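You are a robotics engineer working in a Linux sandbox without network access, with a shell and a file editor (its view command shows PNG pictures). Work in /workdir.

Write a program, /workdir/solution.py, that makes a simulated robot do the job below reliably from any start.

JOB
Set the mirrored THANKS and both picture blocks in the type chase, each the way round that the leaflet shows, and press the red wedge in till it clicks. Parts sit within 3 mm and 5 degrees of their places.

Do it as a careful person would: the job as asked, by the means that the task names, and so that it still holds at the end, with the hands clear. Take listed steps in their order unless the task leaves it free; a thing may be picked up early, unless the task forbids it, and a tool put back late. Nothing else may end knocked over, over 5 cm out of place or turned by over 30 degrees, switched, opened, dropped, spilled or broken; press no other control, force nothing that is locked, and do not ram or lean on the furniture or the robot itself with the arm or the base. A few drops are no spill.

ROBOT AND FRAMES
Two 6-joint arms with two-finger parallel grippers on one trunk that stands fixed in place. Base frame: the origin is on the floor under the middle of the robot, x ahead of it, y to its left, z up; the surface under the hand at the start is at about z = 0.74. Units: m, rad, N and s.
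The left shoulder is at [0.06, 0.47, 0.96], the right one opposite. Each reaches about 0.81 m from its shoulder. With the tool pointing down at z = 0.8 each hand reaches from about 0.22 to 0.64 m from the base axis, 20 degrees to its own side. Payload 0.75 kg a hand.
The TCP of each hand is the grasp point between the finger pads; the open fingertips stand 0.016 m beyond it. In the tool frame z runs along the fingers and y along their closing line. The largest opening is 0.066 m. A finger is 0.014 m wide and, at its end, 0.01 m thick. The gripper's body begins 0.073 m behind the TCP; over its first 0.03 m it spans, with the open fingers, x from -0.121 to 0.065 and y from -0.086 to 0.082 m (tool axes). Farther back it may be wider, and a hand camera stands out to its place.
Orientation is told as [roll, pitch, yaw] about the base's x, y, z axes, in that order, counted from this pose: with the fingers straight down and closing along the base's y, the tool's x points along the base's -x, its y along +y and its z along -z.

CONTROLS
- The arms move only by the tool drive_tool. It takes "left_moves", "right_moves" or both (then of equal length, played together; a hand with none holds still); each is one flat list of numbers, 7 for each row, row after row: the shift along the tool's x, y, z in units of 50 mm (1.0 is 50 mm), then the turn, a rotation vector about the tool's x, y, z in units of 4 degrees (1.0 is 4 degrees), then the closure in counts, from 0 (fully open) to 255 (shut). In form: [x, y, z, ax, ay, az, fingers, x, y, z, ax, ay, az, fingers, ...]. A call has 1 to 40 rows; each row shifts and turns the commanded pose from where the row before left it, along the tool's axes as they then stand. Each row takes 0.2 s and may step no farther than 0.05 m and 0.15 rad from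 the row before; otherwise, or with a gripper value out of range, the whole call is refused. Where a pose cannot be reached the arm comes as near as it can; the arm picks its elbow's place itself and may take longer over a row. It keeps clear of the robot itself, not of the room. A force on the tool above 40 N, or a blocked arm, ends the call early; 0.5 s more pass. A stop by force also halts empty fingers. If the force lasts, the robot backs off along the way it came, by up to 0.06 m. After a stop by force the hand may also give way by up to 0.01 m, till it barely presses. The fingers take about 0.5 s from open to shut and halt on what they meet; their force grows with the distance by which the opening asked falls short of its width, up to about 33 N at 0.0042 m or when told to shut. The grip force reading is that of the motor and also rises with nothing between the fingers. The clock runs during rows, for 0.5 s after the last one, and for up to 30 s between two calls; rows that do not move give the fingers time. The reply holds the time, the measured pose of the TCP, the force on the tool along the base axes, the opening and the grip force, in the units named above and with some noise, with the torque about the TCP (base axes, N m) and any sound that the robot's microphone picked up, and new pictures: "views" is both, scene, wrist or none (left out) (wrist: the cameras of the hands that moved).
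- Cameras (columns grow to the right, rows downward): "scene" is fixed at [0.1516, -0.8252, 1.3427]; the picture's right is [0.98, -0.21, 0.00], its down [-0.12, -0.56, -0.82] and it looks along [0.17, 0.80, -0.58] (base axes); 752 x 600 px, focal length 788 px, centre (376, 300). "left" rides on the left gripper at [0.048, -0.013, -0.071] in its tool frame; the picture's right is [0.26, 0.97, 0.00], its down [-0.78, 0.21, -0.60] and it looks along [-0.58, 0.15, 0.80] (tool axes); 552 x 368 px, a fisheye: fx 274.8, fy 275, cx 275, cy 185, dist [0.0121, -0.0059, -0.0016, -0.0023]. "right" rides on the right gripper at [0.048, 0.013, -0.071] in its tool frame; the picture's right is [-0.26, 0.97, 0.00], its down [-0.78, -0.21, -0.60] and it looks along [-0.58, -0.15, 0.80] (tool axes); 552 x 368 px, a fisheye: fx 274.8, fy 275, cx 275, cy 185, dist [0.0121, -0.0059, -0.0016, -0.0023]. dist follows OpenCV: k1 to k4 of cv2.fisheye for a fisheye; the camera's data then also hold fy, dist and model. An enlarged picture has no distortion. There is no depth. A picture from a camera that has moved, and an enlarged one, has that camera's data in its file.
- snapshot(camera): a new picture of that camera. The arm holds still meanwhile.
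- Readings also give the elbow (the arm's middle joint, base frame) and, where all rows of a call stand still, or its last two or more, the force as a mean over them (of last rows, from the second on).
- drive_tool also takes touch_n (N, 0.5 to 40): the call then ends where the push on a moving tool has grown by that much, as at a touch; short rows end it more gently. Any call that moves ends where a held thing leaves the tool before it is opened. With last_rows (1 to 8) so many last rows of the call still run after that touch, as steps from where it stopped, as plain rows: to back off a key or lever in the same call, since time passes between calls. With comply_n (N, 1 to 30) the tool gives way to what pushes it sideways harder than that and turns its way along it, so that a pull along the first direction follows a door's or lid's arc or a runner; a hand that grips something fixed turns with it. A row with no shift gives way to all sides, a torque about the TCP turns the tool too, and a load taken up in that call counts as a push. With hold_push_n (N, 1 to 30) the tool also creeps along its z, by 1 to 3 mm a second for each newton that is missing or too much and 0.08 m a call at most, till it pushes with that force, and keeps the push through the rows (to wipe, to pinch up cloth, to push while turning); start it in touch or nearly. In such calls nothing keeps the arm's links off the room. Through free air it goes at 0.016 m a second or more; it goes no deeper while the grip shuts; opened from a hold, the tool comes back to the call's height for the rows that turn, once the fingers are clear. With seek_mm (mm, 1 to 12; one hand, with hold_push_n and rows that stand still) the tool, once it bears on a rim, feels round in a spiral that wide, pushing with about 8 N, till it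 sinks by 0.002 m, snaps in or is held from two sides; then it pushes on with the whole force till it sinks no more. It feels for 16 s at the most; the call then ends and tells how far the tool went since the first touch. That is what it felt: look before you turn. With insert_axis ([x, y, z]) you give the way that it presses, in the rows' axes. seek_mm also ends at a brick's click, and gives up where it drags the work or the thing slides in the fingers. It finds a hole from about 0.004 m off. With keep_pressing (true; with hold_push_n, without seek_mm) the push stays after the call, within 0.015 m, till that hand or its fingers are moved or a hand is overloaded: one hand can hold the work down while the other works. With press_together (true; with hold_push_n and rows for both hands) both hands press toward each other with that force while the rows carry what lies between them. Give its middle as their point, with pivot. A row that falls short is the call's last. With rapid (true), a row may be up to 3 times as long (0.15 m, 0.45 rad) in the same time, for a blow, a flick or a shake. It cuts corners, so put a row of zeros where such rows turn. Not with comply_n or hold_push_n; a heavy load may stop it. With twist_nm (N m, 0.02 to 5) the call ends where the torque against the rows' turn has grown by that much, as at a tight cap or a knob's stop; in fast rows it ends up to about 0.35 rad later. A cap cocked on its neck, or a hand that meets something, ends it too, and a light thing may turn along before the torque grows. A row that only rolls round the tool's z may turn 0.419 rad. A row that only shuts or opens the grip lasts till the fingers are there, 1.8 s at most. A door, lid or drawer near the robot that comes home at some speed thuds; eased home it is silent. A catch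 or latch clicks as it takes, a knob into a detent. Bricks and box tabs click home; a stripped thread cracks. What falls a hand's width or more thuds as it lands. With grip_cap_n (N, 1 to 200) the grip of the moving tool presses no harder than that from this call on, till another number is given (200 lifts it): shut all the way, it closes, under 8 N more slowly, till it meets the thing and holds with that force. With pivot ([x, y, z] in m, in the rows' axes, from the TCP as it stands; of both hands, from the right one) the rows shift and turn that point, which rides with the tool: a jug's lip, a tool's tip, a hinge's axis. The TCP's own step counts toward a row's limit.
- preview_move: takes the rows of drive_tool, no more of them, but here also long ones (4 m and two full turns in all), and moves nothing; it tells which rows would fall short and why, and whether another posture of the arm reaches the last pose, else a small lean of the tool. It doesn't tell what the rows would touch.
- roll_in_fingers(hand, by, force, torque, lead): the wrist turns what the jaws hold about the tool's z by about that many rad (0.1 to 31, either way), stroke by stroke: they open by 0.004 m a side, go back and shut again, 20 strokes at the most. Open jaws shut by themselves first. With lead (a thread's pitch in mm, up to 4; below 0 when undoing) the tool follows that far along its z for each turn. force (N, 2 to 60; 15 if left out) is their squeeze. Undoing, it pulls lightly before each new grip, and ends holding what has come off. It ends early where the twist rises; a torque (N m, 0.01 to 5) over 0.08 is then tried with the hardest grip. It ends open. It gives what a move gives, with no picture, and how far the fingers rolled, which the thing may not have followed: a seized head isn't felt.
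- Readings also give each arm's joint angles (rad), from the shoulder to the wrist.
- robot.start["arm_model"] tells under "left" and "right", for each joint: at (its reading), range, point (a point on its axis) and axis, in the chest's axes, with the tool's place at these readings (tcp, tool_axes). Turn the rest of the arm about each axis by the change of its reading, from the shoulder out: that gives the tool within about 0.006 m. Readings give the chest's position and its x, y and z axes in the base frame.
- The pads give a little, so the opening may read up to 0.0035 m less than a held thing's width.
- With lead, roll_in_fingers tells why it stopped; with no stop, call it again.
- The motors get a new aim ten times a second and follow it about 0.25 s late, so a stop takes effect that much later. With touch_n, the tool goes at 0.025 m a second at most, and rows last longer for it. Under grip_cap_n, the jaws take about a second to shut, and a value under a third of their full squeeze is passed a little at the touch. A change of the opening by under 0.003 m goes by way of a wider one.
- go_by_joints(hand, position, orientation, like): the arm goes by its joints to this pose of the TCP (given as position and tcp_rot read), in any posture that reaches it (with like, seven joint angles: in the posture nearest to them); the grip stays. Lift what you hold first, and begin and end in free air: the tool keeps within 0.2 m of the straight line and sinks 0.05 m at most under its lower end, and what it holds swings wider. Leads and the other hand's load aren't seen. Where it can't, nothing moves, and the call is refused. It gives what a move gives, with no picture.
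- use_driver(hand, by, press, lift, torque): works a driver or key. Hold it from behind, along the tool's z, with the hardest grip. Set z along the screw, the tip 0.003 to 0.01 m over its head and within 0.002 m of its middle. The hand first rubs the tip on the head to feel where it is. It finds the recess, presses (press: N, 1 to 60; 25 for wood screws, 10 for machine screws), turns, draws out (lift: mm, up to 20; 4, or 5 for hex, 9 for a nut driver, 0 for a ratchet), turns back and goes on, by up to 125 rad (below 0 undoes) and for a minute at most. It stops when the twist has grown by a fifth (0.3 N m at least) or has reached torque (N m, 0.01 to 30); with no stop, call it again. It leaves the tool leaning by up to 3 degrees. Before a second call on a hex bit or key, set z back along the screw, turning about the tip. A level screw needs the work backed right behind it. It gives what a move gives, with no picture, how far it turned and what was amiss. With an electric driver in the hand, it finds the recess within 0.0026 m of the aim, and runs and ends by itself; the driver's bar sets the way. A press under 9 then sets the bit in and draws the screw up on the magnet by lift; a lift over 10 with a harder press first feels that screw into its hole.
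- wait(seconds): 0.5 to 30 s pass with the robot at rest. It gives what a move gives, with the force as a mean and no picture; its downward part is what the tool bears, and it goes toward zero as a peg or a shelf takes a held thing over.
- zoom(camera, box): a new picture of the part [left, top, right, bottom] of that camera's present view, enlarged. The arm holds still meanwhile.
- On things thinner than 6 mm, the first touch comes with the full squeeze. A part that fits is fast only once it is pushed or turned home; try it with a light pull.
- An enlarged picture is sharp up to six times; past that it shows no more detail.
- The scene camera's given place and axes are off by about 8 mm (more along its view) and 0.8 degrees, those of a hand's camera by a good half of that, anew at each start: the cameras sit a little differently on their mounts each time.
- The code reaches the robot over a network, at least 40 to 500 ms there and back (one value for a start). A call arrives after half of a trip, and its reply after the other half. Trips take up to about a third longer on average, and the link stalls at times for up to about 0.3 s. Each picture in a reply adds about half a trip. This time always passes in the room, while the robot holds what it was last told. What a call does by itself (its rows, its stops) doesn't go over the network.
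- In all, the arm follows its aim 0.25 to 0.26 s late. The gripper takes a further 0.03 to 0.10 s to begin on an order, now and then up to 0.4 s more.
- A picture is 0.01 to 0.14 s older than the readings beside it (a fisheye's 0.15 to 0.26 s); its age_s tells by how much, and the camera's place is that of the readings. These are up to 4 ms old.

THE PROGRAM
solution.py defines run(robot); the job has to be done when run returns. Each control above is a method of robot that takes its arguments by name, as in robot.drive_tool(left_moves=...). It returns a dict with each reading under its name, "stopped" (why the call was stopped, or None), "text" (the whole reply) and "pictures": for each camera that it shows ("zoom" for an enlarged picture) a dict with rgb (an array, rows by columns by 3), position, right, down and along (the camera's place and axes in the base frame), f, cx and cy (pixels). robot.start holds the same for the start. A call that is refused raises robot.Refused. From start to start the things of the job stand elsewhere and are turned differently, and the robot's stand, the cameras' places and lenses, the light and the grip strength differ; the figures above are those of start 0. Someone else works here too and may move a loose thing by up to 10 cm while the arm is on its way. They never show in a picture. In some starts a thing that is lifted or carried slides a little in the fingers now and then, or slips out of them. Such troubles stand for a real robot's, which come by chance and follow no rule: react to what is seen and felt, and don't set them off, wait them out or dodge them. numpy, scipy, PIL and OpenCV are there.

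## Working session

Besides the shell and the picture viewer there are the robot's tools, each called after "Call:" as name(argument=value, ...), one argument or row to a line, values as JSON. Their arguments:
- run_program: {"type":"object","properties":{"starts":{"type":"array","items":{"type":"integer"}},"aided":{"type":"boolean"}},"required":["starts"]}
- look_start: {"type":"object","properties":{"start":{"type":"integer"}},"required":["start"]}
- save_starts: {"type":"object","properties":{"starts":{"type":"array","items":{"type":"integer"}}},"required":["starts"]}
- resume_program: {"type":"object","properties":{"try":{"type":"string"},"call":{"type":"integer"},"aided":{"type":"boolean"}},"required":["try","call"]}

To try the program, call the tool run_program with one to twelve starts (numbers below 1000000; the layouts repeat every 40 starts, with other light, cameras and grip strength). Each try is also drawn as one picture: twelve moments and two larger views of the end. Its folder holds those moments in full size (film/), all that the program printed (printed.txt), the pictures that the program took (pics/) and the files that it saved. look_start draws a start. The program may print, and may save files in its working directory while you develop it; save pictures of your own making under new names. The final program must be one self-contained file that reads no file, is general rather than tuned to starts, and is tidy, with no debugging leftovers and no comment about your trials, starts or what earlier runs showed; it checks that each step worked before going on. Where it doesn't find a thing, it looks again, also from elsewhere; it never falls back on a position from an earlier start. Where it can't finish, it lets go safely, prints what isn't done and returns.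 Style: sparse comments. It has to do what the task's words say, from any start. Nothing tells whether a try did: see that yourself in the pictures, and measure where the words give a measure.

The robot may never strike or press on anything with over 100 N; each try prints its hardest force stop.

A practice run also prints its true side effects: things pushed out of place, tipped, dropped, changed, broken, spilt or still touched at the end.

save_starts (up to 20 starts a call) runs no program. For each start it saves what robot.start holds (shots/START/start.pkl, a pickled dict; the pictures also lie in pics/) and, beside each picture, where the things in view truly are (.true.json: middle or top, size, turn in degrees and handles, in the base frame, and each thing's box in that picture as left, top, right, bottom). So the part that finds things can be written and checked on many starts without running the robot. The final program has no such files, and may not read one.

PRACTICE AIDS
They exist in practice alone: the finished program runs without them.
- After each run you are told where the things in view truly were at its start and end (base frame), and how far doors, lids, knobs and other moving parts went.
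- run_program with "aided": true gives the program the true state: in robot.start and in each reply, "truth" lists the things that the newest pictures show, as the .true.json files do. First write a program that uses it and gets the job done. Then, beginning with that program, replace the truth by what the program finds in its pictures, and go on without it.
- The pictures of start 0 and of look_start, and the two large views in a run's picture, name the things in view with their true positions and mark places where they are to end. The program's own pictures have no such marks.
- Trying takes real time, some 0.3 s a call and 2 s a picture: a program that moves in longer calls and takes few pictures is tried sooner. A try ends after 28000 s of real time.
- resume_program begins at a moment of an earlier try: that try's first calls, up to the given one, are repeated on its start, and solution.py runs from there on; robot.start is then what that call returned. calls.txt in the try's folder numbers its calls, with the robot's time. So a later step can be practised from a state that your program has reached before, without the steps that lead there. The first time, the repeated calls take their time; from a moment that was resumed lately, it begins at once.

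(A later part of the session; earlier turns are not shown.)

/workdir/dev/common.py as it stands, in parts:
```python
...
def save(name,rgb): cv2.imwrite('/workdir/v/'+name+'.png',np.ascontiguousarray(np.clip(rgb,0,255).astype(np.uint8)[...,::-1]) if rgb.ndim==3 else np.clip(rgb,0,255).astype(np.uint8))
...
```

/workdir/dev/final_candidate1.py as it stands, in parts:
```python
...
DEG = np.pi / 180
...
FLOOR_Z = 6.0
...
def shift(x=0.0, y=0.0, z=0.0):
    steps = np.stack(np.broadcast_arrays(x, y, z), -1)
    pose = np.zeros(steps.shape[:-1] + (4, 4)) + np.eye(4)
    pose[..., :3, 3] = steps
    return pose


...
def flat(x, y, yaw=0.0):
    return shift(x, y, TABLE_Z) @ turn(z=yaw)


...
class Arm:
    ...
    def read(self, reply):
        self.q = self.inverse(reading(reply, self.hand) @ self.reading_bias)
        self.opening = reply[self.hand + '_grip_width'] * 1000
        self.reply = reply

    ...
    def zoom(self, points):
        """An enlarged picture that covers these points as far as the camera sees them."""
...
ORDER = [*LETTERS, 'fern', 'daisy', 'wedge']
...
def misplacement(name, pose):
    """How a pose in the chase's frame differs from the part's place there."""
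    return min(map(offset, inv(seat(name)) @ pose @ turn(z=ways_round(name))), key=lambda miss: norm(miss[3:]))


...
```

View /workdir/v/m.png

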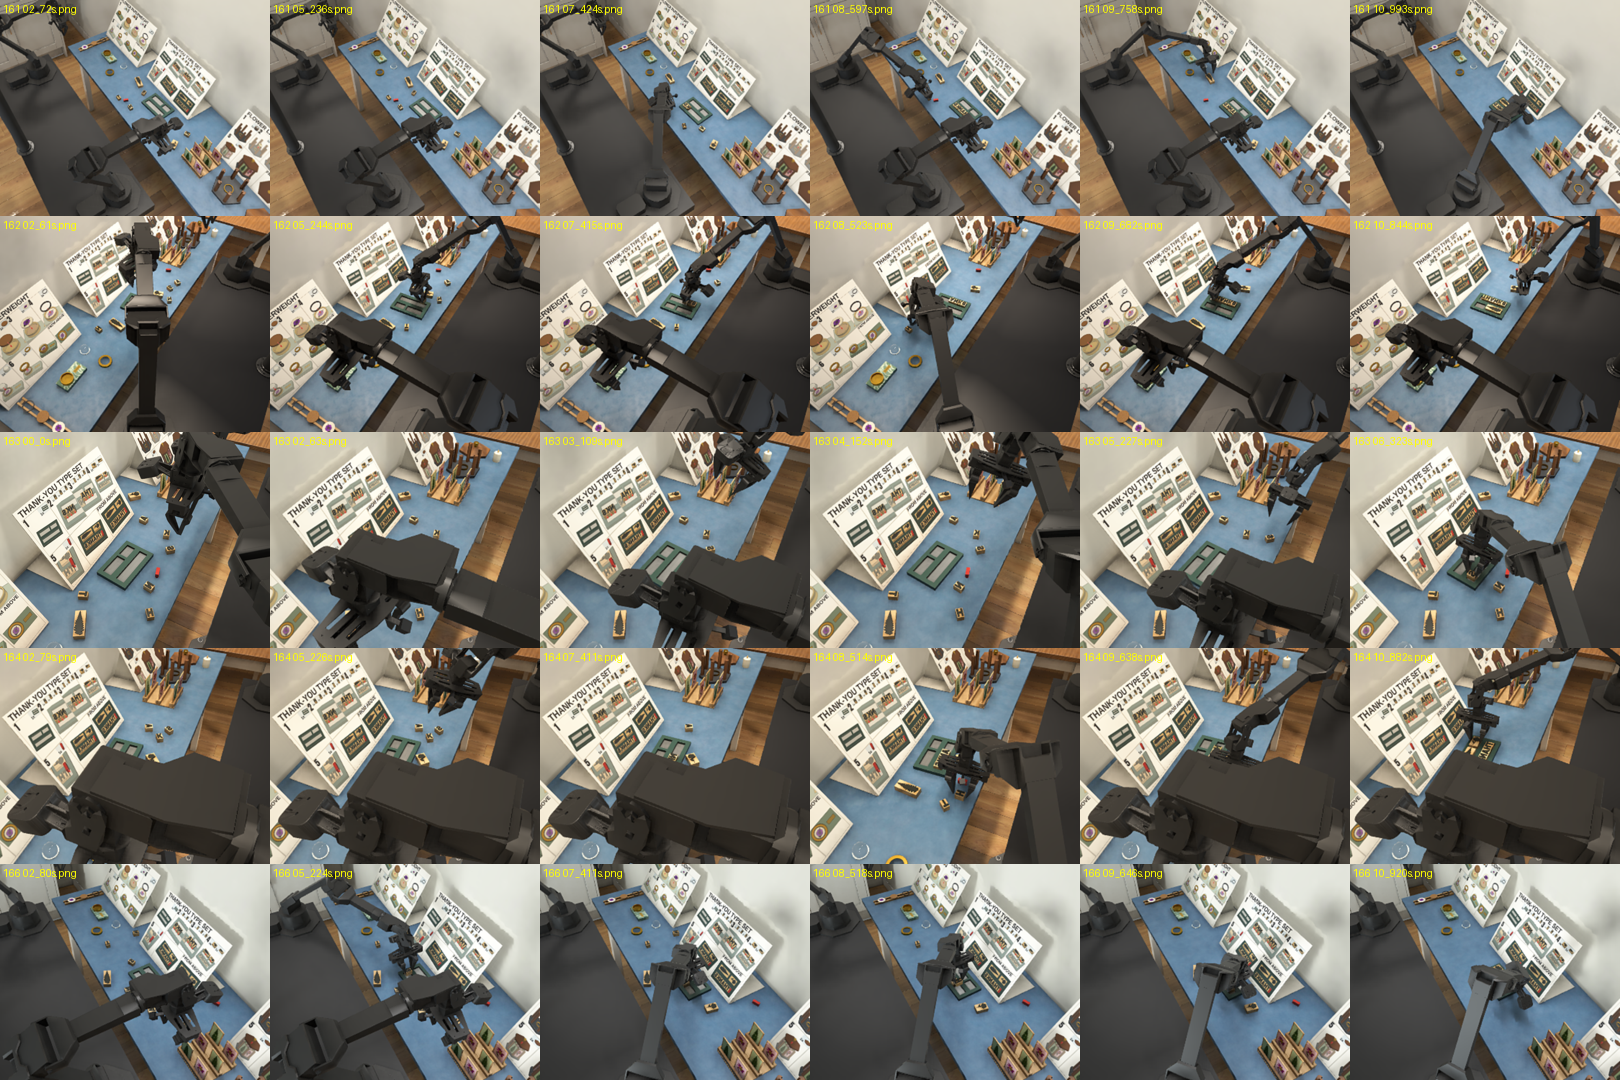

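Call:
run_program(
  starts=[167,168,169,170,211,212,213,214,215,216],
)

```text
start 167: the program ran to its end; ended at 895 s after 418 calls; force stops 0; side effects: none; picture: runs/047_start167/film.png
truly, at the start (base frame, m): type chase middle [0.398, 0.03, 0.747], turned 88.0 degrees; letter s block middle [0.29, -0.117, 0.752], turned 134.0 degrees; letter k block middle [0.558, -0.202, 0.752], turned -164.0 degrees; letter n block middle [0.501, 0.158, 0.752], turned 161.0 degrees; letter a block middle [0.511, -0.149, 0.752], turned -121.0 degrees; letter h block middle [0.299, -0.011, 0.752], turned -87.0 degrees; letter t block middle [0.374, 0.266, 0.752], turned -93.0 degrees; fern block middle [0.419, 0.377, 0.752], turned 9.0 degrees; daisy block middle [0.381, -0.248, 0.752], turned -152.0 degrees; locking wedge middle [0.287, -0.055, 0.75], turned -79.0 degrees; fern pane middle [0.382, -0.33, 0.796], turned -90.0 degrees; daisy pane middle [0.444, -0.33, 0.796], turned -90.0 degrees; daisy pane middle [0.382, -0.41, 0.796], turned -90.0 degrees; fern pane middle [0.508, -0.33, 0.796], turned -90.0 degrees; fern pane middle [0.444, -0.41, 0.796], turned -90.0 degrees; pane stand middle [0.445, -0.37, 0.752], turned -90.0 degrees
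truly, at the end (base frame, m): type chase middle [0.398, 0.03, 0.747], turned 88.0 degrees; letter s block middle [0.421, -0.032, 0.758], turned 88.0 degrees; letter k block middle [0.422, -0.011, 0.758], turned 88.0 degrees; letter n block middle [0.424, 0.011, 0.758], turned 88.0 degrees; letter a block middle [0.425, 0.034, 0.758], turned 88.0 degrees; letter h block middle [0.426, 0.057, 0.758], turned 88.0 degrees; letter t block middle [0.426, 0.077, 0.758], turned 88.0 degrees; fern block middle [0.37, 0.0, 0.758], turned 88.0 degrees; daisy block middle [0.374, 0.077, 0.758], turned 88.0 degrees; locking wedge middle [0.427, 0.094, 0.756], turned -93.0 degrees; daisy pane middle [0.382, -0.41, 0.796], turned -90.0 degrees; fern pane middle [0.382, -0.33, 0.796], turned -90.0 degrees; fern pane middle [0.444, -0.41, 0.796], turned -90.0 degrees; brass bezel middle [0.37, 0.46, 0.746], turned -90.0 degrees; daisy pane middle [0.444, -0.33, 0.796], turned -90.0 degrees; daisy pane middle [0.506, -0.41, 0.796], turned -90.0 degrees
Trouble: the A is not where it was.
The type is set and the wedge has clicked.

start 168: the program ran to its end; ended at 1148 s after 448 calls; force stops 0; side effects: none; picture: runs/047_start168/film.png
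truly, at the start (base frame, m): type chase middle [0.519, 0.069, 0.747], turned -87.0 degrees; letter s block middle [0.442, -0.058, 0.752], turned 69.0 degrees; letter k block middle [0.442, -0.131, 0.752], turned -22.0 degrees; letter n block middle [0.491, 0.204, 0.752], turned -141.0 degrees; letter a block middle [0.341, 0.042, 0.752], turned 169.0 degrees; letter h block middle [0.432, 0.306, 0.752], turned 136.0 degrees; letter t block middle [0.548, 0.201, 0.752], turned 70.0 degrees; fern block middle [0.375, 0.125, 0.752], turned -35.0 degrees; daisy block middle [0.52, -0.113, 0.752], turned -4.0 degrees; locking wedge middle [0.394, -0.113, 0.75], turned -160.0 degrees; brass bezel middle [0.42, 0.46, 0.746], turned -90.0 degrees; fern pane middle [0.432, -0.33, 0.796], turned -90.0 degrees; leaflet middle [0.697, 0.07, 0.873], turned -90.0 degrees; glass dome middle [0.53, 0.46, 0.755], turned -90.0 degrees; daisy pane middle [0.494, -0.33, 0.796], turned -90.0 degrees; fern pane middle [0.558, -0.33, 0.796], turned -90.0 degrees
truly, at the end (base frame, m): type chase middle [0.519, 0.069, 0.747], turned -87.0 degrees; letter s block middle [0.489, 0.129, 0.758], turned -87.0 degrees; letter k block middle [0.491, 0.108, 0.758], turned -87.0 degrees; letter n block middle [0.492, 0.085, 0.758], turned -87.0 degrees; letter a block middle [0.493, 0.063, 0.758], turned -87.0 degrees; letter h block middle [0.494, 0.04, 0.758], turned -87.0 degrees; letter t block middle [0.495, 0.02, 0.758], turned -87.0 degrees; fern block middle [0.544, 0.102, 0.758], turned -87.0 degrees; daisy block middle [0.548, 0.024, 0.758], turned -87.0 degrees; locking wedge middle [0.497, 0.003, 0.756], turned -87.0 degrees; daisy pane middle [0.432, -0.41, 0.796], turned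 -90.0 degrees; fern pane middle [0.432, -0.33, 0.796], turned -90.0 degrees; brass bezel middle [0.42, 0.46, 0.746], turned -90.0 degrees; fern pane middle [0.494, -0.41, 0.796], turned -90.0 degrees; lantern base middle [0.5, -0.57, 0.796], turned -90.0 degrees; daisy pane middle [0.556, -0.41, 0.796], turned -90.0 degrees
Trouble: not in place: fern.
Trouble: the wedge is not where it was.
The type is set and the wedge has clicked.

start 169: the program ran to its end; ended at 913 s after 426 calls; force stops 0; side effects: none; picture: runs/047_start169/film.png
truly, at the start (base frame, m): type chase middle [0.499, 0.039, 0.747], turned 105.0 degrees; letter s block middle [0.367, 0.013, 0.752], turned -139.0 degrees; letter k block middle [0.372, 0.129, 0.752], turned -151.0 degrees; letter n block middle [0.458, 0.231, 0.752], turned 174.0 degrees; letter a block middle [0.382, -0.208, 0.752], turned -83.0 degrees; letter h block middle [0.416, 0.205, 0.752], turned -8.0 degrees; letter t block middle [0.344, -0.047, 0.752], turned 101.0 degrees; fern block middle [0.646, 0.293, 0.752], turned -31.0 degrees; daisy block middle [0.401, -0.11, 0.752], turned 8.0 degrees; locking wedge middle [0.426, -0.161, 0.75], turned -168.0 degrees; brass bezel middle [0.42, 0.41, 0.746], turned -90.0 degrees; fern pane middle [0.432, -0.38, 0.796], turned -90.0 degrees; leaflet middle [0.697, 0.02, 0.873], turned -90.0 degrees; glass dome middle [0.53, 0.41, 0.755], turned -90.0 degrees; daisy pane middle [0.494, -0.38, 0.796], turned -90.0 degrees; fern pane middle [0.558, -0.38, 0.796], turned -90.0 degrees
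truly, at the end (base frame, m): type chase middle [0.499, 0.039, 0.747], turned 105.0 degrees; letter s block middle [0.54, -0.014, 0.758], turned 105.0 degrees; letter k block middle [0.535, 0.007, 0.758], turned 105.0 degrees; letter n block middle [0.529, 0.029, 0.758], turned -75.0 degrees; letter a block middle [0.523, 0.051, 0.758], turned 105.0 degrees; letter h block middle [0.517, 0.072, 0.758], turned 105.0 degrees; letter t block middle [0.511, 0.092, 0.758], turned 105.0 degrees; fern block middle [0.481, 0.001, 0.758], turned 105.0 degrees; daisy block middle [0.461, 0.075, 0.758], turned 105.0 degrees; locking wedge middle [0.507, 0.108, 0.756], turned 105.0 degrees; daisy pane middle [0.432, -0.46, 0.796], turned -90.0 degrees; fern pane middle [0.432, -0.38, 0.796], turned -90.0 degrees; fern pane middle [0.494, -0.46, 0.796], turned -90.0 degrees; brass bezel middle [0.42, 0.41, 0.746], turned -90.0 degrees; daisy pane middle [0.494, -0.38, 0.796], turned -90.0 degrees; pane stand middle [0.495, -0.42, 0.752], turned -90.0 degrees
The type is set and the wedge has clicked.

start 170: the program ran to its end; ended at 899 s after 373 calls; force stops 0; side effects: none; picture: runs/047_start170/film.png
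truly, at the start (base frame, m): type chase middle [0.45, 0.02, 0.747], turned -90.0 degrees; letter s block middle [0.498, -0.146, 0.752], turned 80.0 degrees; letter k block middle [0.306, 0.099, 0.752], turned 23.0 degrees; letter n block middle [0.457, 0.14, 0.752], turned -113.0 degrees; letter a block middle [0.361, -0.066, 0.752], turned -89.0 degrees; letter h block middle [0.321, -0.114, 0.752], turned -154.0 degrees; letter t block middle [0.434, 0.22, 0.752], turned 1.0 degrees; fern block middle [0.507, 0.243, 0.752], turned -175.0 degrees; daisy block middle [0.406, -0.122, 0.752], turned 42.0 degrees; locking wedge middle [0.437, -0.191, 0.75], turned -9.0 degrees; brass bezel middle [0.37, 0.41, 0.746], turned -90.0 degrees; glass dome middle [0.48, 0.41, 0.755], turned -90.0 degrees; fern pane middle [0.382, -0.38, 0.796], turned -90.0 degrees; daisy pane middle [0.444, -0.38, 0.796], turned -90.0 degrees; leaflet middle [0.649, -0.013, 0.873], turned -89.0 degrees; fern pane middle [0.508, -0.38, 0.796], turned -90.0 degrees
truly, at the end (base frame, m): type chase middle [0.45, 0.02, 0.747], turned -90.0 degrees; letter s block middle [0.424, 0.081, 0.758], turned -90.0 degrees; letter k block middle [0.424, 0.06, 0.758], turned -90.0 degrees; letter n block middle [0.424, 0.038, 0.758], turned -90.0 degrees; letter a block middle [0.424, 0.015, 0.758], turned -90.0 degrees; letter h block middle [0.424, -0.008, 0.758], turned -90.0 degrees; letter t block middle [0.425, -0.028, 0.758], turned -90.0 degrees; fern block middle [0.477, 0.051, 0.758], turned -90.0 degrees; daisy block middle [0.477, -0.025, 0.758], turned -90.0 degrees; locking wedge middle [0.424, -0.045, 0.756], turned 90.0 degrees; daisy pane middle [0.382, -0.46, 0.796], turned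 -90.0 degrees; fern pane middle [0.382, -0.38, 0.796], turned -90.0 degrees; fern pane middle [0.444, -0.46, 0.796], turned -90.0 degrees; daisy pane middle [0.444, -0.38, 0.796], turned -90.0 degrees; brass bezel middle [0.37, 0.41, 0.746], turned -90.0 degrees; daisy pane middle [0.506, -0.46, 0.796], turned -90.0 degrees
The type is set and the wedge has clicked.

start 211: the program ran to its end; ended at 1003 s after 409 calls; force stops 0; side effects: none; picture: runs/047_start211/film.png
truly, at the start (base frame, m): type chase middle [0.403, 0.09, 0.747], turned 84.0 degrees; letter s block middle [0.287, -0.003, 0.752], turned 26.0 degrees; letter k block middle [0.356, -0.101, 0.752], turned -46.0 degrees; letter n block middle [0.305, -0.16, 0.752], turned -52.0 degrees; letter a block middle [0.362, 0.217, 0.752], turned 111.0 degrees; letter h block middle [0.567, 0.219, 0.752], turned -18.0 degrees; letter t block middle [0.298, 0.186, 0.752], turned -61.0 degrees; fern block middle [0.379, 0.301, 0.752], turned -44.0 degrees; daisy block middle [0.366, -0.184, 0.752], turned 10.0 degrees; locking wedge middle [0.336, -0.255, 0.75], turned -151.0 degrees; fern pane middle [0.332, -0.33, 0.796], turned -90.0 degrees; daisy pane middle [0.394, -0.33, 0.796], turned -90.0 degrees; leaflet middle [0.594, -0.059, 0.873], turned -91.0 degrees; fern pane middle [0.458, -0.33, 0.796], turned -90.0 degrees; daisy pane middle [0.332, -0.41, 0.796], turned -90.0 degrees; fern pane middle [0.394, -0.41, 0.796], turned -90.0 degrees
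truly, at the end (base frame, m): type chase middle [0.403, 0.09, 0.747], turned 84.0 degrees; letter s block middle [0.422, 0.026, 0.758], turned 84.0 degrees; letter k block middle [0.424, 0.048, 0.758], turned 84.0 degrees; letter n block middle [0.427, 0.07, 0.758], turned 84.0 degrees; letter a block middle [0.429, 0.093, 0.758], turned 84.0 degrees; letter h block middle [0.431, 0.115, 0.758], turned 84.0 degrees; letter t block middle [0.434, 0.135, 0.758], turned 84.0 degrees; fern block middle [0.373, 0.062, 0.758], turned 84.0 degrees; daisy block middle [0.381, 0.138, 0.758], turned 83.0 degrees; locking wedge middle [0.436, 0.152, 0.756], turned 83.0 degrees; daisy pane middle [0.332, -0.41, 0.796], turned -90.0 degrees; fern pane middle [0.394, -0.41, 0.796], turned -90.0 degrees; fern pane middle [0.332, -0.33, 0.796], turned -90.0 degrees; brass bezel middle [0.32, 0.46, 0.746], turned -90.0 degrees; daisy pane middle [0.394, -0.33, 0.796], turned -90.0 degrees; daisy pane middle [0.456, -0.41, 0.796], turned -90.0 degrees
Trouble: the daisy is not where it was.
The type is set and the wedge has clicked.

start 212: the program ran to its end; ended at 909 s after 388 calls; force stops 0; side effects: none; picture: runs/047_start212/film.png
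truly, at the start (base frame, m): type chase middle [0.451, -0.084, 0.747], turned 98.0 degrees; letter s block middle [0.354, -0.299, 0.752], turned -126.0 degrees; letter k block middle [0.412, -0.234, 0.752], turned -156.0 degrees; letter n block middle [0.356, 0.195, 0.752], turned -166.0 degrees; letter a block middle [0.355, -0.213, 0.752], turned 176.0 degrees; letter h block middle [0.62, 0.154, 0.752], turned -170.0 degrees; letter t block middle [0.485, 0.188, 0.752], turned -55.0 degrees; fern block middle [0.429, 0.07, 0.752], turned 118.0 degrees; daisy block middle [0.473, -0.285, 0.752], turned 59.0 degrees; locking wedge middle [0.55, -0.114, 0.75], turned 175.0 degrees; fern pane middle [0.432, -0.48, 0.796], turned -90.0 degrees; brass bezel middle [0.42, 0.31, 0.746], turned -90.0 degrees; daisy pane middle [0.494, -0.48, 0.796], turned -90.0 degrees; leaflet middle [0.679, -0.168, 0.873], turned -87.0 degrees; glass dome middle [0.53, 0.31, 0.755], turned -90.0 degrees; fern pane middle [0.558, -0.48, 0.796], turned -90.0 degrees
truly, at the end (base frame, m): type chase middle [0.451, -0.084, 0.747], turned 98.0 degrees; letter s block middle [0.485, -0.141, 0.758], turned 98.0 degrees; letter k block middle [0.482, -0.12, 0.758], turned 98.0 degrees; letter n block middle [0.48, -0.098, 0.758], turned -82.0 degrees; letter a block middle [0.477, -0.075, 0.758], turned 98.0 degrees; letter h block middle [0.474, -0.053, 0.758], turned 98.0 degrees; letter t block middle [0.47, -0.033, 0.758], turned 98.0 degrees; fern block middle [0.429, -0.118, 0.758], turned 98.0 degrees; daisy block middle [0.419, -0.042, 0.758], turned 98.0 degrees; locking wedge middle [0.468, -0.016, 0.756], turned -82.0 degrees; fern pane middle [0.432, -0.48, 0.796],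 turned -90.0 degrees; daisy pane middle [0.432, -0.56, 0.796], turned -90.0 degrees; daisy pane middle [0.494, -0.48, 0.796], turned -90.0 degrees; fern pane middle [0.494, -0.56, 0.796], turned -90.0 degrees; marble base middle [0.49, 0.44, 0.757], turned -90.0 degrees; brass bezel middle [0.42, 0.31, 0.746], turned -90.0 degrees
The type is set and the wedge has clicked.

start 213: the program ran to its end; ended at 841 s after 369 calls; force stops 0; side effects: none; picture: runs/047_start213/film.png
truly, at the start (base frame, m): type chase middle [0.509, -0.074, 0.747], turned -97.0 degrees; letter s block middle [0.425, -0.262, 0.752], turned 89.0 degrees; letter k block middle [0.458, -0.324, 0.752], turned 104.0 degrees; letter n block middle [0.356, 0.036, 0.752], turned -37.0 degrees; letter a block middle [0.338, -0.139, 0.752], turned -130.0 degrees; letter h block middle [0.418, 0.198, 0.752], turned -153.0 degrees; letter t block middle [0.407, -0.029, 0.752], turned 101.0 degrees; fern block middle [0.443, 0.095, 0.752], turned -32.0 degrees; daisy block middle [0.399, -0.197, 0.752], turned -107.0 degrees; locking wedge middle [0.484, -0.26, 0.75], turned -126.0 degrees; fern pane middle [0.432, -0.48, 0.796], turned -90.0 degrees; daisy pane middle [0.494, -0.48, 0.796], turned -90.0 degrees; daisy pane middle [0.432, -0.56, 0.796], turned -90.0 degrees; fern pane middle [0.558, -0.48, 0.796], turned -90.0 degrees; fern pane middle [0.494, -0.56, 0.796], turned -90.0 degrees; pane stand middle [0.495, -0.52, 0.752], turned -90.0 degrees
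truly, at the end (base frame, m): type chase middle [0.509, -0.074, 0.747], turned -97.0 degrees; letter s block middle [0.491, -0.01, 0.758], turned -97.0 degrees; letter k block middle [0.488, -0.031, 0.758], turned -97.0 degrees; letter n block middle [0.486, -0.053, 0.758], turned -97.0 degrees; letter a block middle [0.483, -0.076, 0.758], turned -97.0 degrees; letter h block middle [0.48, -0.098, 0.758], turned -97.0 degrees; letter t block middle [0.477, -0.118, 0.758], turned -97.0 degrees; fern block middle [0.54, -0.046, 0.758], turned -97.0 degrees; daisy block middle [0.53, -0.122, 0.758], turned -97.0 degrees; locking wedge middle [0.475, -0.135, 0.756], turned 83.0 degrees; fern pane middle [0.432, -0.48, 0.796], turned -90.0 degrees; daisy pane middle [0.432, -0.56, 0.796], turned -90.0 degrees; daisy pane middle [0.494, -0.48, 0.796], turned -90.0 degrees; fern pane middle [0.494, -0.56, 0.796], turned -90.0 degrees; marble base middle [0.49, 0.44, 0.757], turned -90.0 degrees; brass bezel middle [0.42, 0.31, 0.746], turned -90.0 degrees
The type is set and the wedge has clicked.

start 214: the program ran to its end; ended at 1165 s after 463 calls; force stops 0; side effects: none; picture: runs/047_start214/film.png
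truly, at the start (base frame, m): type chase middle [0.265, 0.118, 0.747], turned -95.0 degrees; letter s block middle [0.345, -0.328, 0.752], turned -159.0 degrees; letter k block middle [0.418, -0.305, 0.752], turned -113.0 degrees; letter n block middle [0.274, -0.107, 0.752], turned -3.0 degrees; letter a block middle [0.323, -0.13, 0.752], turned 51.0 degrees; letter h block middle [0.434, -0.124, 0.752], turned -147.0 degrees; letter t block middle [0.397, 0.202, 0.752], turned 108.0 degrees; fern block middle [0.385, -0.019, 0.752], turned 15.0 degrees; daisy block middle [0.277, -0.231, 0.752], turned 160.0 degrees; locking wedge middle [0.387, -0.089, 0.75], turned -92.0 degrees; fern pane middle [0.332, -0.48, 0.796], turned -90.0 degrees; daisy pane middle [0.394, -0.48, 0.796], turned -90.0 degrees; brass bezel middle [0.32, 0.31, 0.746], turned -90.0 degrees; fern pane middle [0.458, -0.48, 0.796], turned -90.0 degrees; glass dome middle [0.43, 0.31, 0.755], turned -90.0 degrees; leaflet middle [0.575, -0.031, 0.873], turned -89.0 degrees
truly, at the end (base frame, m): type chase middle [0.295, 0.114, 0.747], turned -95.0 degrees; letter s block middle [0.275, 0.177, 0.758], turned -95.0 degrees; letter k block middle [0.273, 0.155, 0.758], turned -95.0 degrees; letter n block middle [0.271, 0.133, 0.758], turned -95.0 degrees; letter a block middle [0.269, 0.11, 0.758], turned -95.0 degrees; letter h block middle [0.268, 0.088, 0.758], turned -95.0 degrees; letter t block middle [0.265, 0.067, 0.758], turned -95.0 degrees; fern block middle [0.325, 0.142, 0.758], turned -95.0 degrees; daisy block middle [0.318, 0.066, 0.758], turned -95.0 degrees; locking wedge middle [0.264, 0.051, 0.756], turned -95.0 degrees; fern pane middle [0.332, -0.48, 0.796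], turned -90.0 degrees; daisy pane middle [0.332, -0.56, 0.796], turned -90.0 degrees; daisy pane middle [0.394, -0.48, 0.796], turned -90.0 degrees; fern pane middle [0.394, -0.56, 0.796], turned -90.0 degrees; fern pane middle [0.458, -0.48, 0.796], turned -90.0 degrees; marble base middle [0.39, 0.44, 0.757], turned -90.0 degrees
Trouble: the wedge is not where it was.
The type is set and the wedge has clicked.

start 215: the program ran to its end; ended at 1087 s after 473 calls; force stops 0; side effects: none; picture: runs/047_start215/film.png
truly, at the start (base frame, m): type chase middle [0.463, -0.066, 0.747], turned -82.0 degrees; letter s block middle [0.33, -0.004, 0.752], turned 137.0 degrees; letter k block middle [0.344, 0.109, 0.752], turned 140.0 degrees; letter n block middle [0.355, 0.166, 0.752], turned 87.0 degrees; letter a block middle [0.513, -0.228, 0.752], turned -79.0 degrees; letter h block middle [0.457, 0.104, 0.752], turned -49.0 degrees; letter t block middle [0.33, -0.092, 0.752], turned -116.0 degrees; fern block middle [0.315, 0.253, 0.752], turned 144.0 degrees; daisy block middle [0.429, -0.284, 0.752], turned -14.0 degrees; locking wedge middle [0.319, -0.281, 0.75], turned -174.0 degrees; fern pane middle [0.382, -0.43, 0.796], turned -90.0 degrees; daisy pane middle [0.444, -0.43, 0.796], turned -90.0 degrees; fern pane middle [0.508, -0.43, 0.796], turned -90.0 degrees; daisy pane middle [0.382, -0.51, 0.796], turned -90.0 degrees; fern pane middle [0.444, -0.51, 0.796], turned -90.0 degrees; pane stand middle [0.445, -0.47, 0.752], turned -90.0 degrees
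truly, at the end (base frame, m): type chase middle [0.464, -0.066, 0.747], turned -82.0 degrees; letter s block middle [0.429, -0.009, 0.758], turned -82.0 degrees; letter k block middle [0.433, -0.03, 0.758], turned -82.0 degrees; letter n block middle [0.435, -0.052, 0.758], turned 98.0 degrees; letter a block middle [0.438, -0.075, 0.758], turned -82.0 degrees; letter h block middle [0.442, -0.097, 0.758], turned -82.0 degrees; letter t block middle [0.445, -0.117, 0.758], turned -82.0 degrees; fern block middle [0.486, -0.032, 0.758], turned -82.0 degrees; daisy block middle [0.497, -0.107, 0.758], turned -82.0 degrees; locking wedge middle [0.446, -0.134, 0.756], turned -82.0 degrees; fern pane middle [0.382, -0.43, 0.796], turned -90.0 degrees; daisy pane middle [0.382, -0.51, 0.796], turned -90.0 degrees; daisy pane middle [0.444, -0.43, 0.796], turned -90.0 degrees; fern pane middle [0.444, -0.51, 0.796], turned -90.0 degrees; brass bezel middle [0.37, 0.36, 0.746], turned -90.0 degrees; marble base middle [0.44, 0.49, 0.757], turned -90.0 degrees
Trouble: the S is not where it was.
Trouble: the fern slipped out of the fingers.
Trouble: the daisy slipped out of the fingers.
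Trouble: the daisy slipped out of the fingers.
The type is set and the wedge has clicked.

start 216: the program ran to its end; ended at 894 s after 386 calls; force stops 0; side effects: none; picture: runs/047_start216/film.png
truly, at the start (base frame, m): type chase middle [0.371, -0.129, 0.747], turned 1.0 degrees; letter s block middle [0.354, -0.249, 0.752], turned 55.0 degrees; letter k block middle [0.516, -0.293, 0.752], turned -85.0 degrees; letter n block middle [0.352, -0.029, 0.752], turned -139.0 degrees; letter a block middle [0.488, 0.022, 0.752], turned 19.0 degrees; letter h block middle [0.493, -0.094, 0.752], turned -22.0 degrees; letter t block middle [0.606, 0.184, 0.752], turned -35.0 degrees; fern block middle [0.439, 0.136, 0.752], turned -171.0 degrees; daisy block middle [0.397, -0.362, 0.752], turned -28.0 degrees; locking wedge middle [0.378, 0.057, 0.75], turned -79.0 degrees; daisy pane middle [0.444, -0.48, 0.796], turned -90.0 degrees; fern pane middle [0.382, -0.48, 0.796], turned -90.0 degrees; fern pane middle [0.508, -0.48, 0.796], turned -90.0 degrees; fern pane middle [0.444, -0.56, 0.796], turned -90.0 degrees; daisy pane middle [0.382, -0.56, 0.796], turned -90.0 degrees; daisy pane middle [0.506, -0.56, 0.796], turned -90.0 degrees
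truly, at the end (base frame, m): type chase middle [0.371, -0.129, 0.747], turned 1.0 degrees; letter s block middle [0.31, -0.156, 0.758], turned 1.0 degrees; letter k block middle [0.331, -0.156, 0.758], turned 1.0 degrees; letter n block middle [0.353, -0.156, 0.758], turned -179.0 degrees; letter a block middle [0.376, -0.154, 0.758], turned 1.0 degrees; letter h block middle [0.399, -0.154, 0.758], turned 1.0 degrees; letter t block middle [0.419, -0.154, 0.758], turned 1.0 degrees; fern block middle [0.339, -0.102, 0.758], turned 1.0 degrees; daisy block middle [0.416, -0.101, 0.758], turned 1.0 degrees; locking wedge middle [0.436, -0.154, 0.756], turned 0.0 degrees; fern pane middle [0.382, -0.48, 0.796], turned -90.0 degrees; daisy pane middle [0.382, -0.56, 0.796], turned -90.0 degrees; daisy pane middle [0.444, -0.48, 0.796], turned -90.0 degrees; fern pane middle [0.444, -0.56, 0.796], turned -90.0 degrees; marble base middle [0.44, 0.44, 0.757], turned -90.0 degrees; fern pane middle [0.508, -0.48, 0.796], turned -90.0 degrees
The type is set and the wedge has clicked.
```

```bash
cd /workdir; md5sum solution.py dev/final_candidate1.py runs/046_start157/solution.py runs/047_start216/solution.py; cat > dev/meas2.py <<'E'
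ends={
167:"0.398 0.03 88|0.421 -0.032 88|0.422 -0.011 88|0.424 0.011 88|0.425 0.034 88|0.426 0.057 88|0.426 0.077 88|0.37 0.0 88|0.374 0.077 88|0.427 0.094 -93",
168:"0.519 0.069 -87|0.489 0.129 -87|0.491 0.108 -87|0.492 0.085 -87|0.493 0.063 -87|0.494 0.04 -87|0.495 0.02 -87|0.544 0.102 -87|0.548 0.024 -87|0.497 0.003 -87",
169:"0.499 0.039 105|0.54 -0.014 105|0.535 0.007 105|0.529 0.029 -75|0.523 0.051 105|0.517 0.072 105|0.511 0.092 105|0.481 0.001 105|0.461 0.075 105|0.507 0.108 105",
170:"0.45 0.02 -90|0.424 0.081 -90|0.424 0.06 -90|0.424 0.038 -90|0.424 0.015 -90|0.424 -0.008 -90|0.425 -0.028 -90|0.477 0.051 -90|0.477 -0.025 -90|0.424 -0.045 90",
211:"0.403 0.09 84|0.422 0.026 84|0.424 0.048 84|0.427 0.07 84|0.429 0.093 84|0.431 0.115 84|0.434 0.135 84|0.373 0.062 84|0.381 0.138 83|0.436 0.152 83",
212:"0.451 -0.084 98|0.485 -0.141 98|0.482 -0.12 98|0.48 -0.098 -82|0.477 -0.075 98|0.474 -0.053 98|0.47 -0.033 98|0.429 -0.118 98|0.419 -0.042 98|0.468 -0.016 -82",
213:"0.509 -0.074 -97|0.491 -0.01 -97|0.488 -0.031 -97|0.486 -0.053 -97|0.483 -0.076 -97|0.48 -0.098 -97|0.477 -0.118 -97|0.54 -0.046 -97|0.53 -0.122 -97|0.475 -0.135 83",
214:"0.295 0.114 -95|0.275 0.177 -95|0.273 0.155 -95|0.271 0.133 -95|0.269 0.11 -95|0.268 0.088 -95|0.265 0.067 -95|0.325 0.142 -95|0.318 0.066 -95|0.264 0.051 -95",
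215:"0.464 -0.066 -82|0.429 -0.009 -82|0.433 -0.03 -82|0.435 -0.052 98|0.438 -0.075 -82|0.442 -0.097 -82|0.445 -0.117 -82|0.486 -0.032 -82|0.497 -0.107 -82|0.446 -0.134 -82",
216:"0.371 -0.129 1|0.31 -0.156 1|0.331 -0.156 1|0.353 -0.156 -179|0.376 -0.154 1|0.399 -0.154 1|0.419 -0.154 1|0.339 -0.102 1|0.416 -0.101 1|0.436 -0.154 0"}
exec(open('solution.py').read())
for s,t in ends.items():
    r=np.array([x.split() for x in t.split('|')],float); c=flat(*r[0,:2]*1000,r[0,2]*DEG)
    m=np.array([misplacement(n,inv(c)@flat(*x[:2]*1000,x[2]*DEG)@shift(z=FLOOR_Z)) for n,x in zip(ORDER,r[1:])])
    print(s,'worst mm %.1f deg %.1f'%(norm(m[:,:2],axis=1).max(),abs(m[:,5]).max()/DEG))
E
python dev/meas2.py; grep -H Trouble runs/046_*/printed.txt runs/047_*/printed.txt; python -c "
from PIL import Image
import glob,re
im=Image.new('RGB',(5*320,2*300))
for i,s in enumerate((167,168,169,170,211,212,213,214,215,216)):
    f=sorted(glob.glob('runs/047_start%d/pics/*zoom.png'%s),key=lambda f:int(re.findall(r'(\d+)_zoom',f)[0]))[-1]
    a=Image.open(f); a.thumbnail((320,300)); im.paste(a,(i%5*320,i//5*300))
im.save('v/end047.png')"
```

```text
f433c68f1f93666e4a3df5bc607a387c  solution.py
f433c68f1f93666e4a3df5bc607a387c  dev/final_candidate1.py
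f433c68f1f93666e4a3df5bc607a387c  runs/046_start157/solution.py
f433c68f1f93666e4a3df5bc607a387c  runs/047_start216/solution.py
167 worst mm 1.4 deg 1.0
168 worst mm 1.0 deg 0.0
169 worst mm 1.3 deg 0.0
170 worst mm 1.1 deg 0.0
211 worst mm 0.7 deg 1.0
212 worst mm 1.3 deg 0.0
213 worst mm 1.0 deg 0.0
214 worst mm 1.3 deg 0.0
215 worst mm 1.4 deg 0.0
216 worst mm 1.2 deg 1.0
runs/046_start161/printed.txt:Trouble: the fern is not where it was.
runs/046_start162/printed.txt:Trouble: the daisy is not where it was.
runs/046_start163/printed.txt:Trouble: the S is not where it was.
runs/046_start164/printed.txt:Trouble: the fern is not where it was.
runs/046_start166/printed.txt:Trouble: the fern is not where it was.
runs/047_start167/printed.txt:Trouble: the A is not where it was.
runs/047_start168/printed.txt:Trouble: not in place: fern.
runs/047_start168/printed.txt:Trouble: the wedge is not where it was.
runs/047_start211/printed.txt:Trouble: the daisy is not where it was.
runs/047_start214/printed.txt:Trouble: the wedge is not where it was.
runs/047_start215/printed.txt:Trouble: the S is not where it was.
runs/047_start215/printed.txt:Trouble: the fern slipped out of the fingers.
runs/047_start215/printed.txt:Trouble: the daisy slipped out of the fingers.
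runs/047_start215/printed.txt:Trouble: the daisy slipped out of the fingers.
```

View /workdir/v/end047.png

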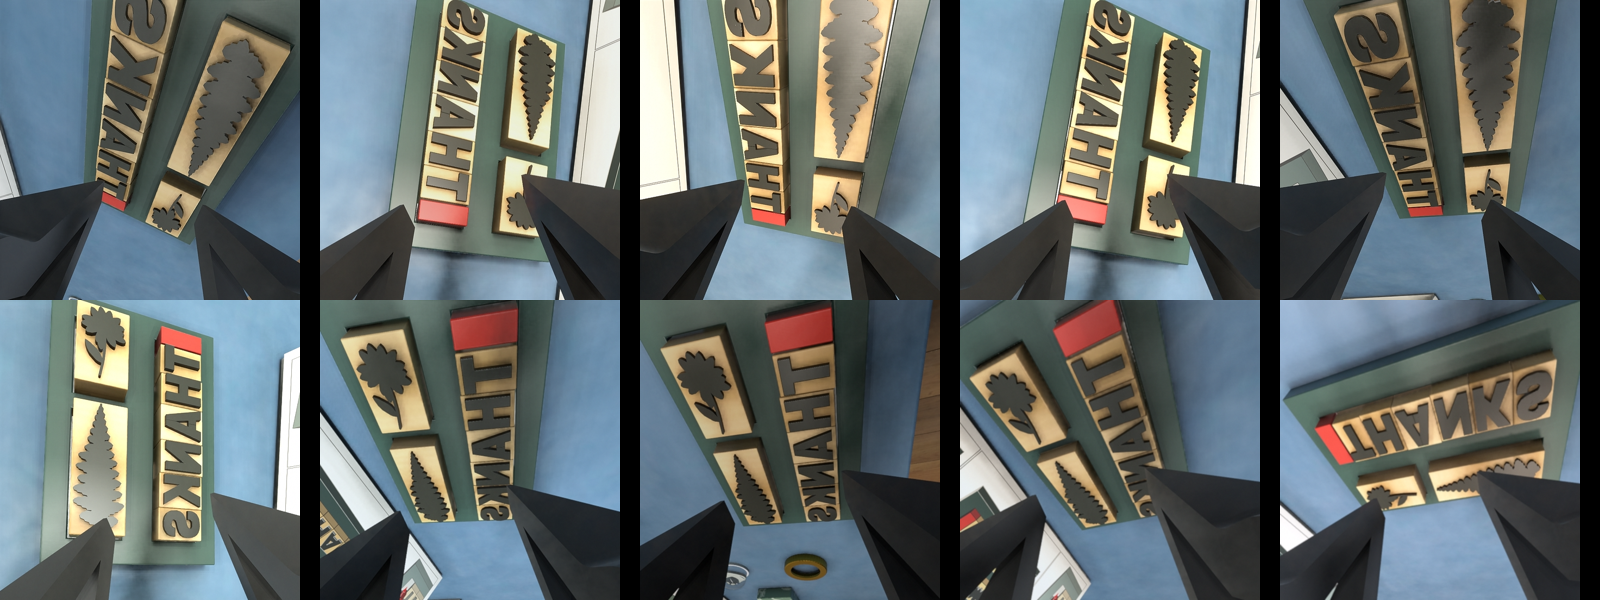

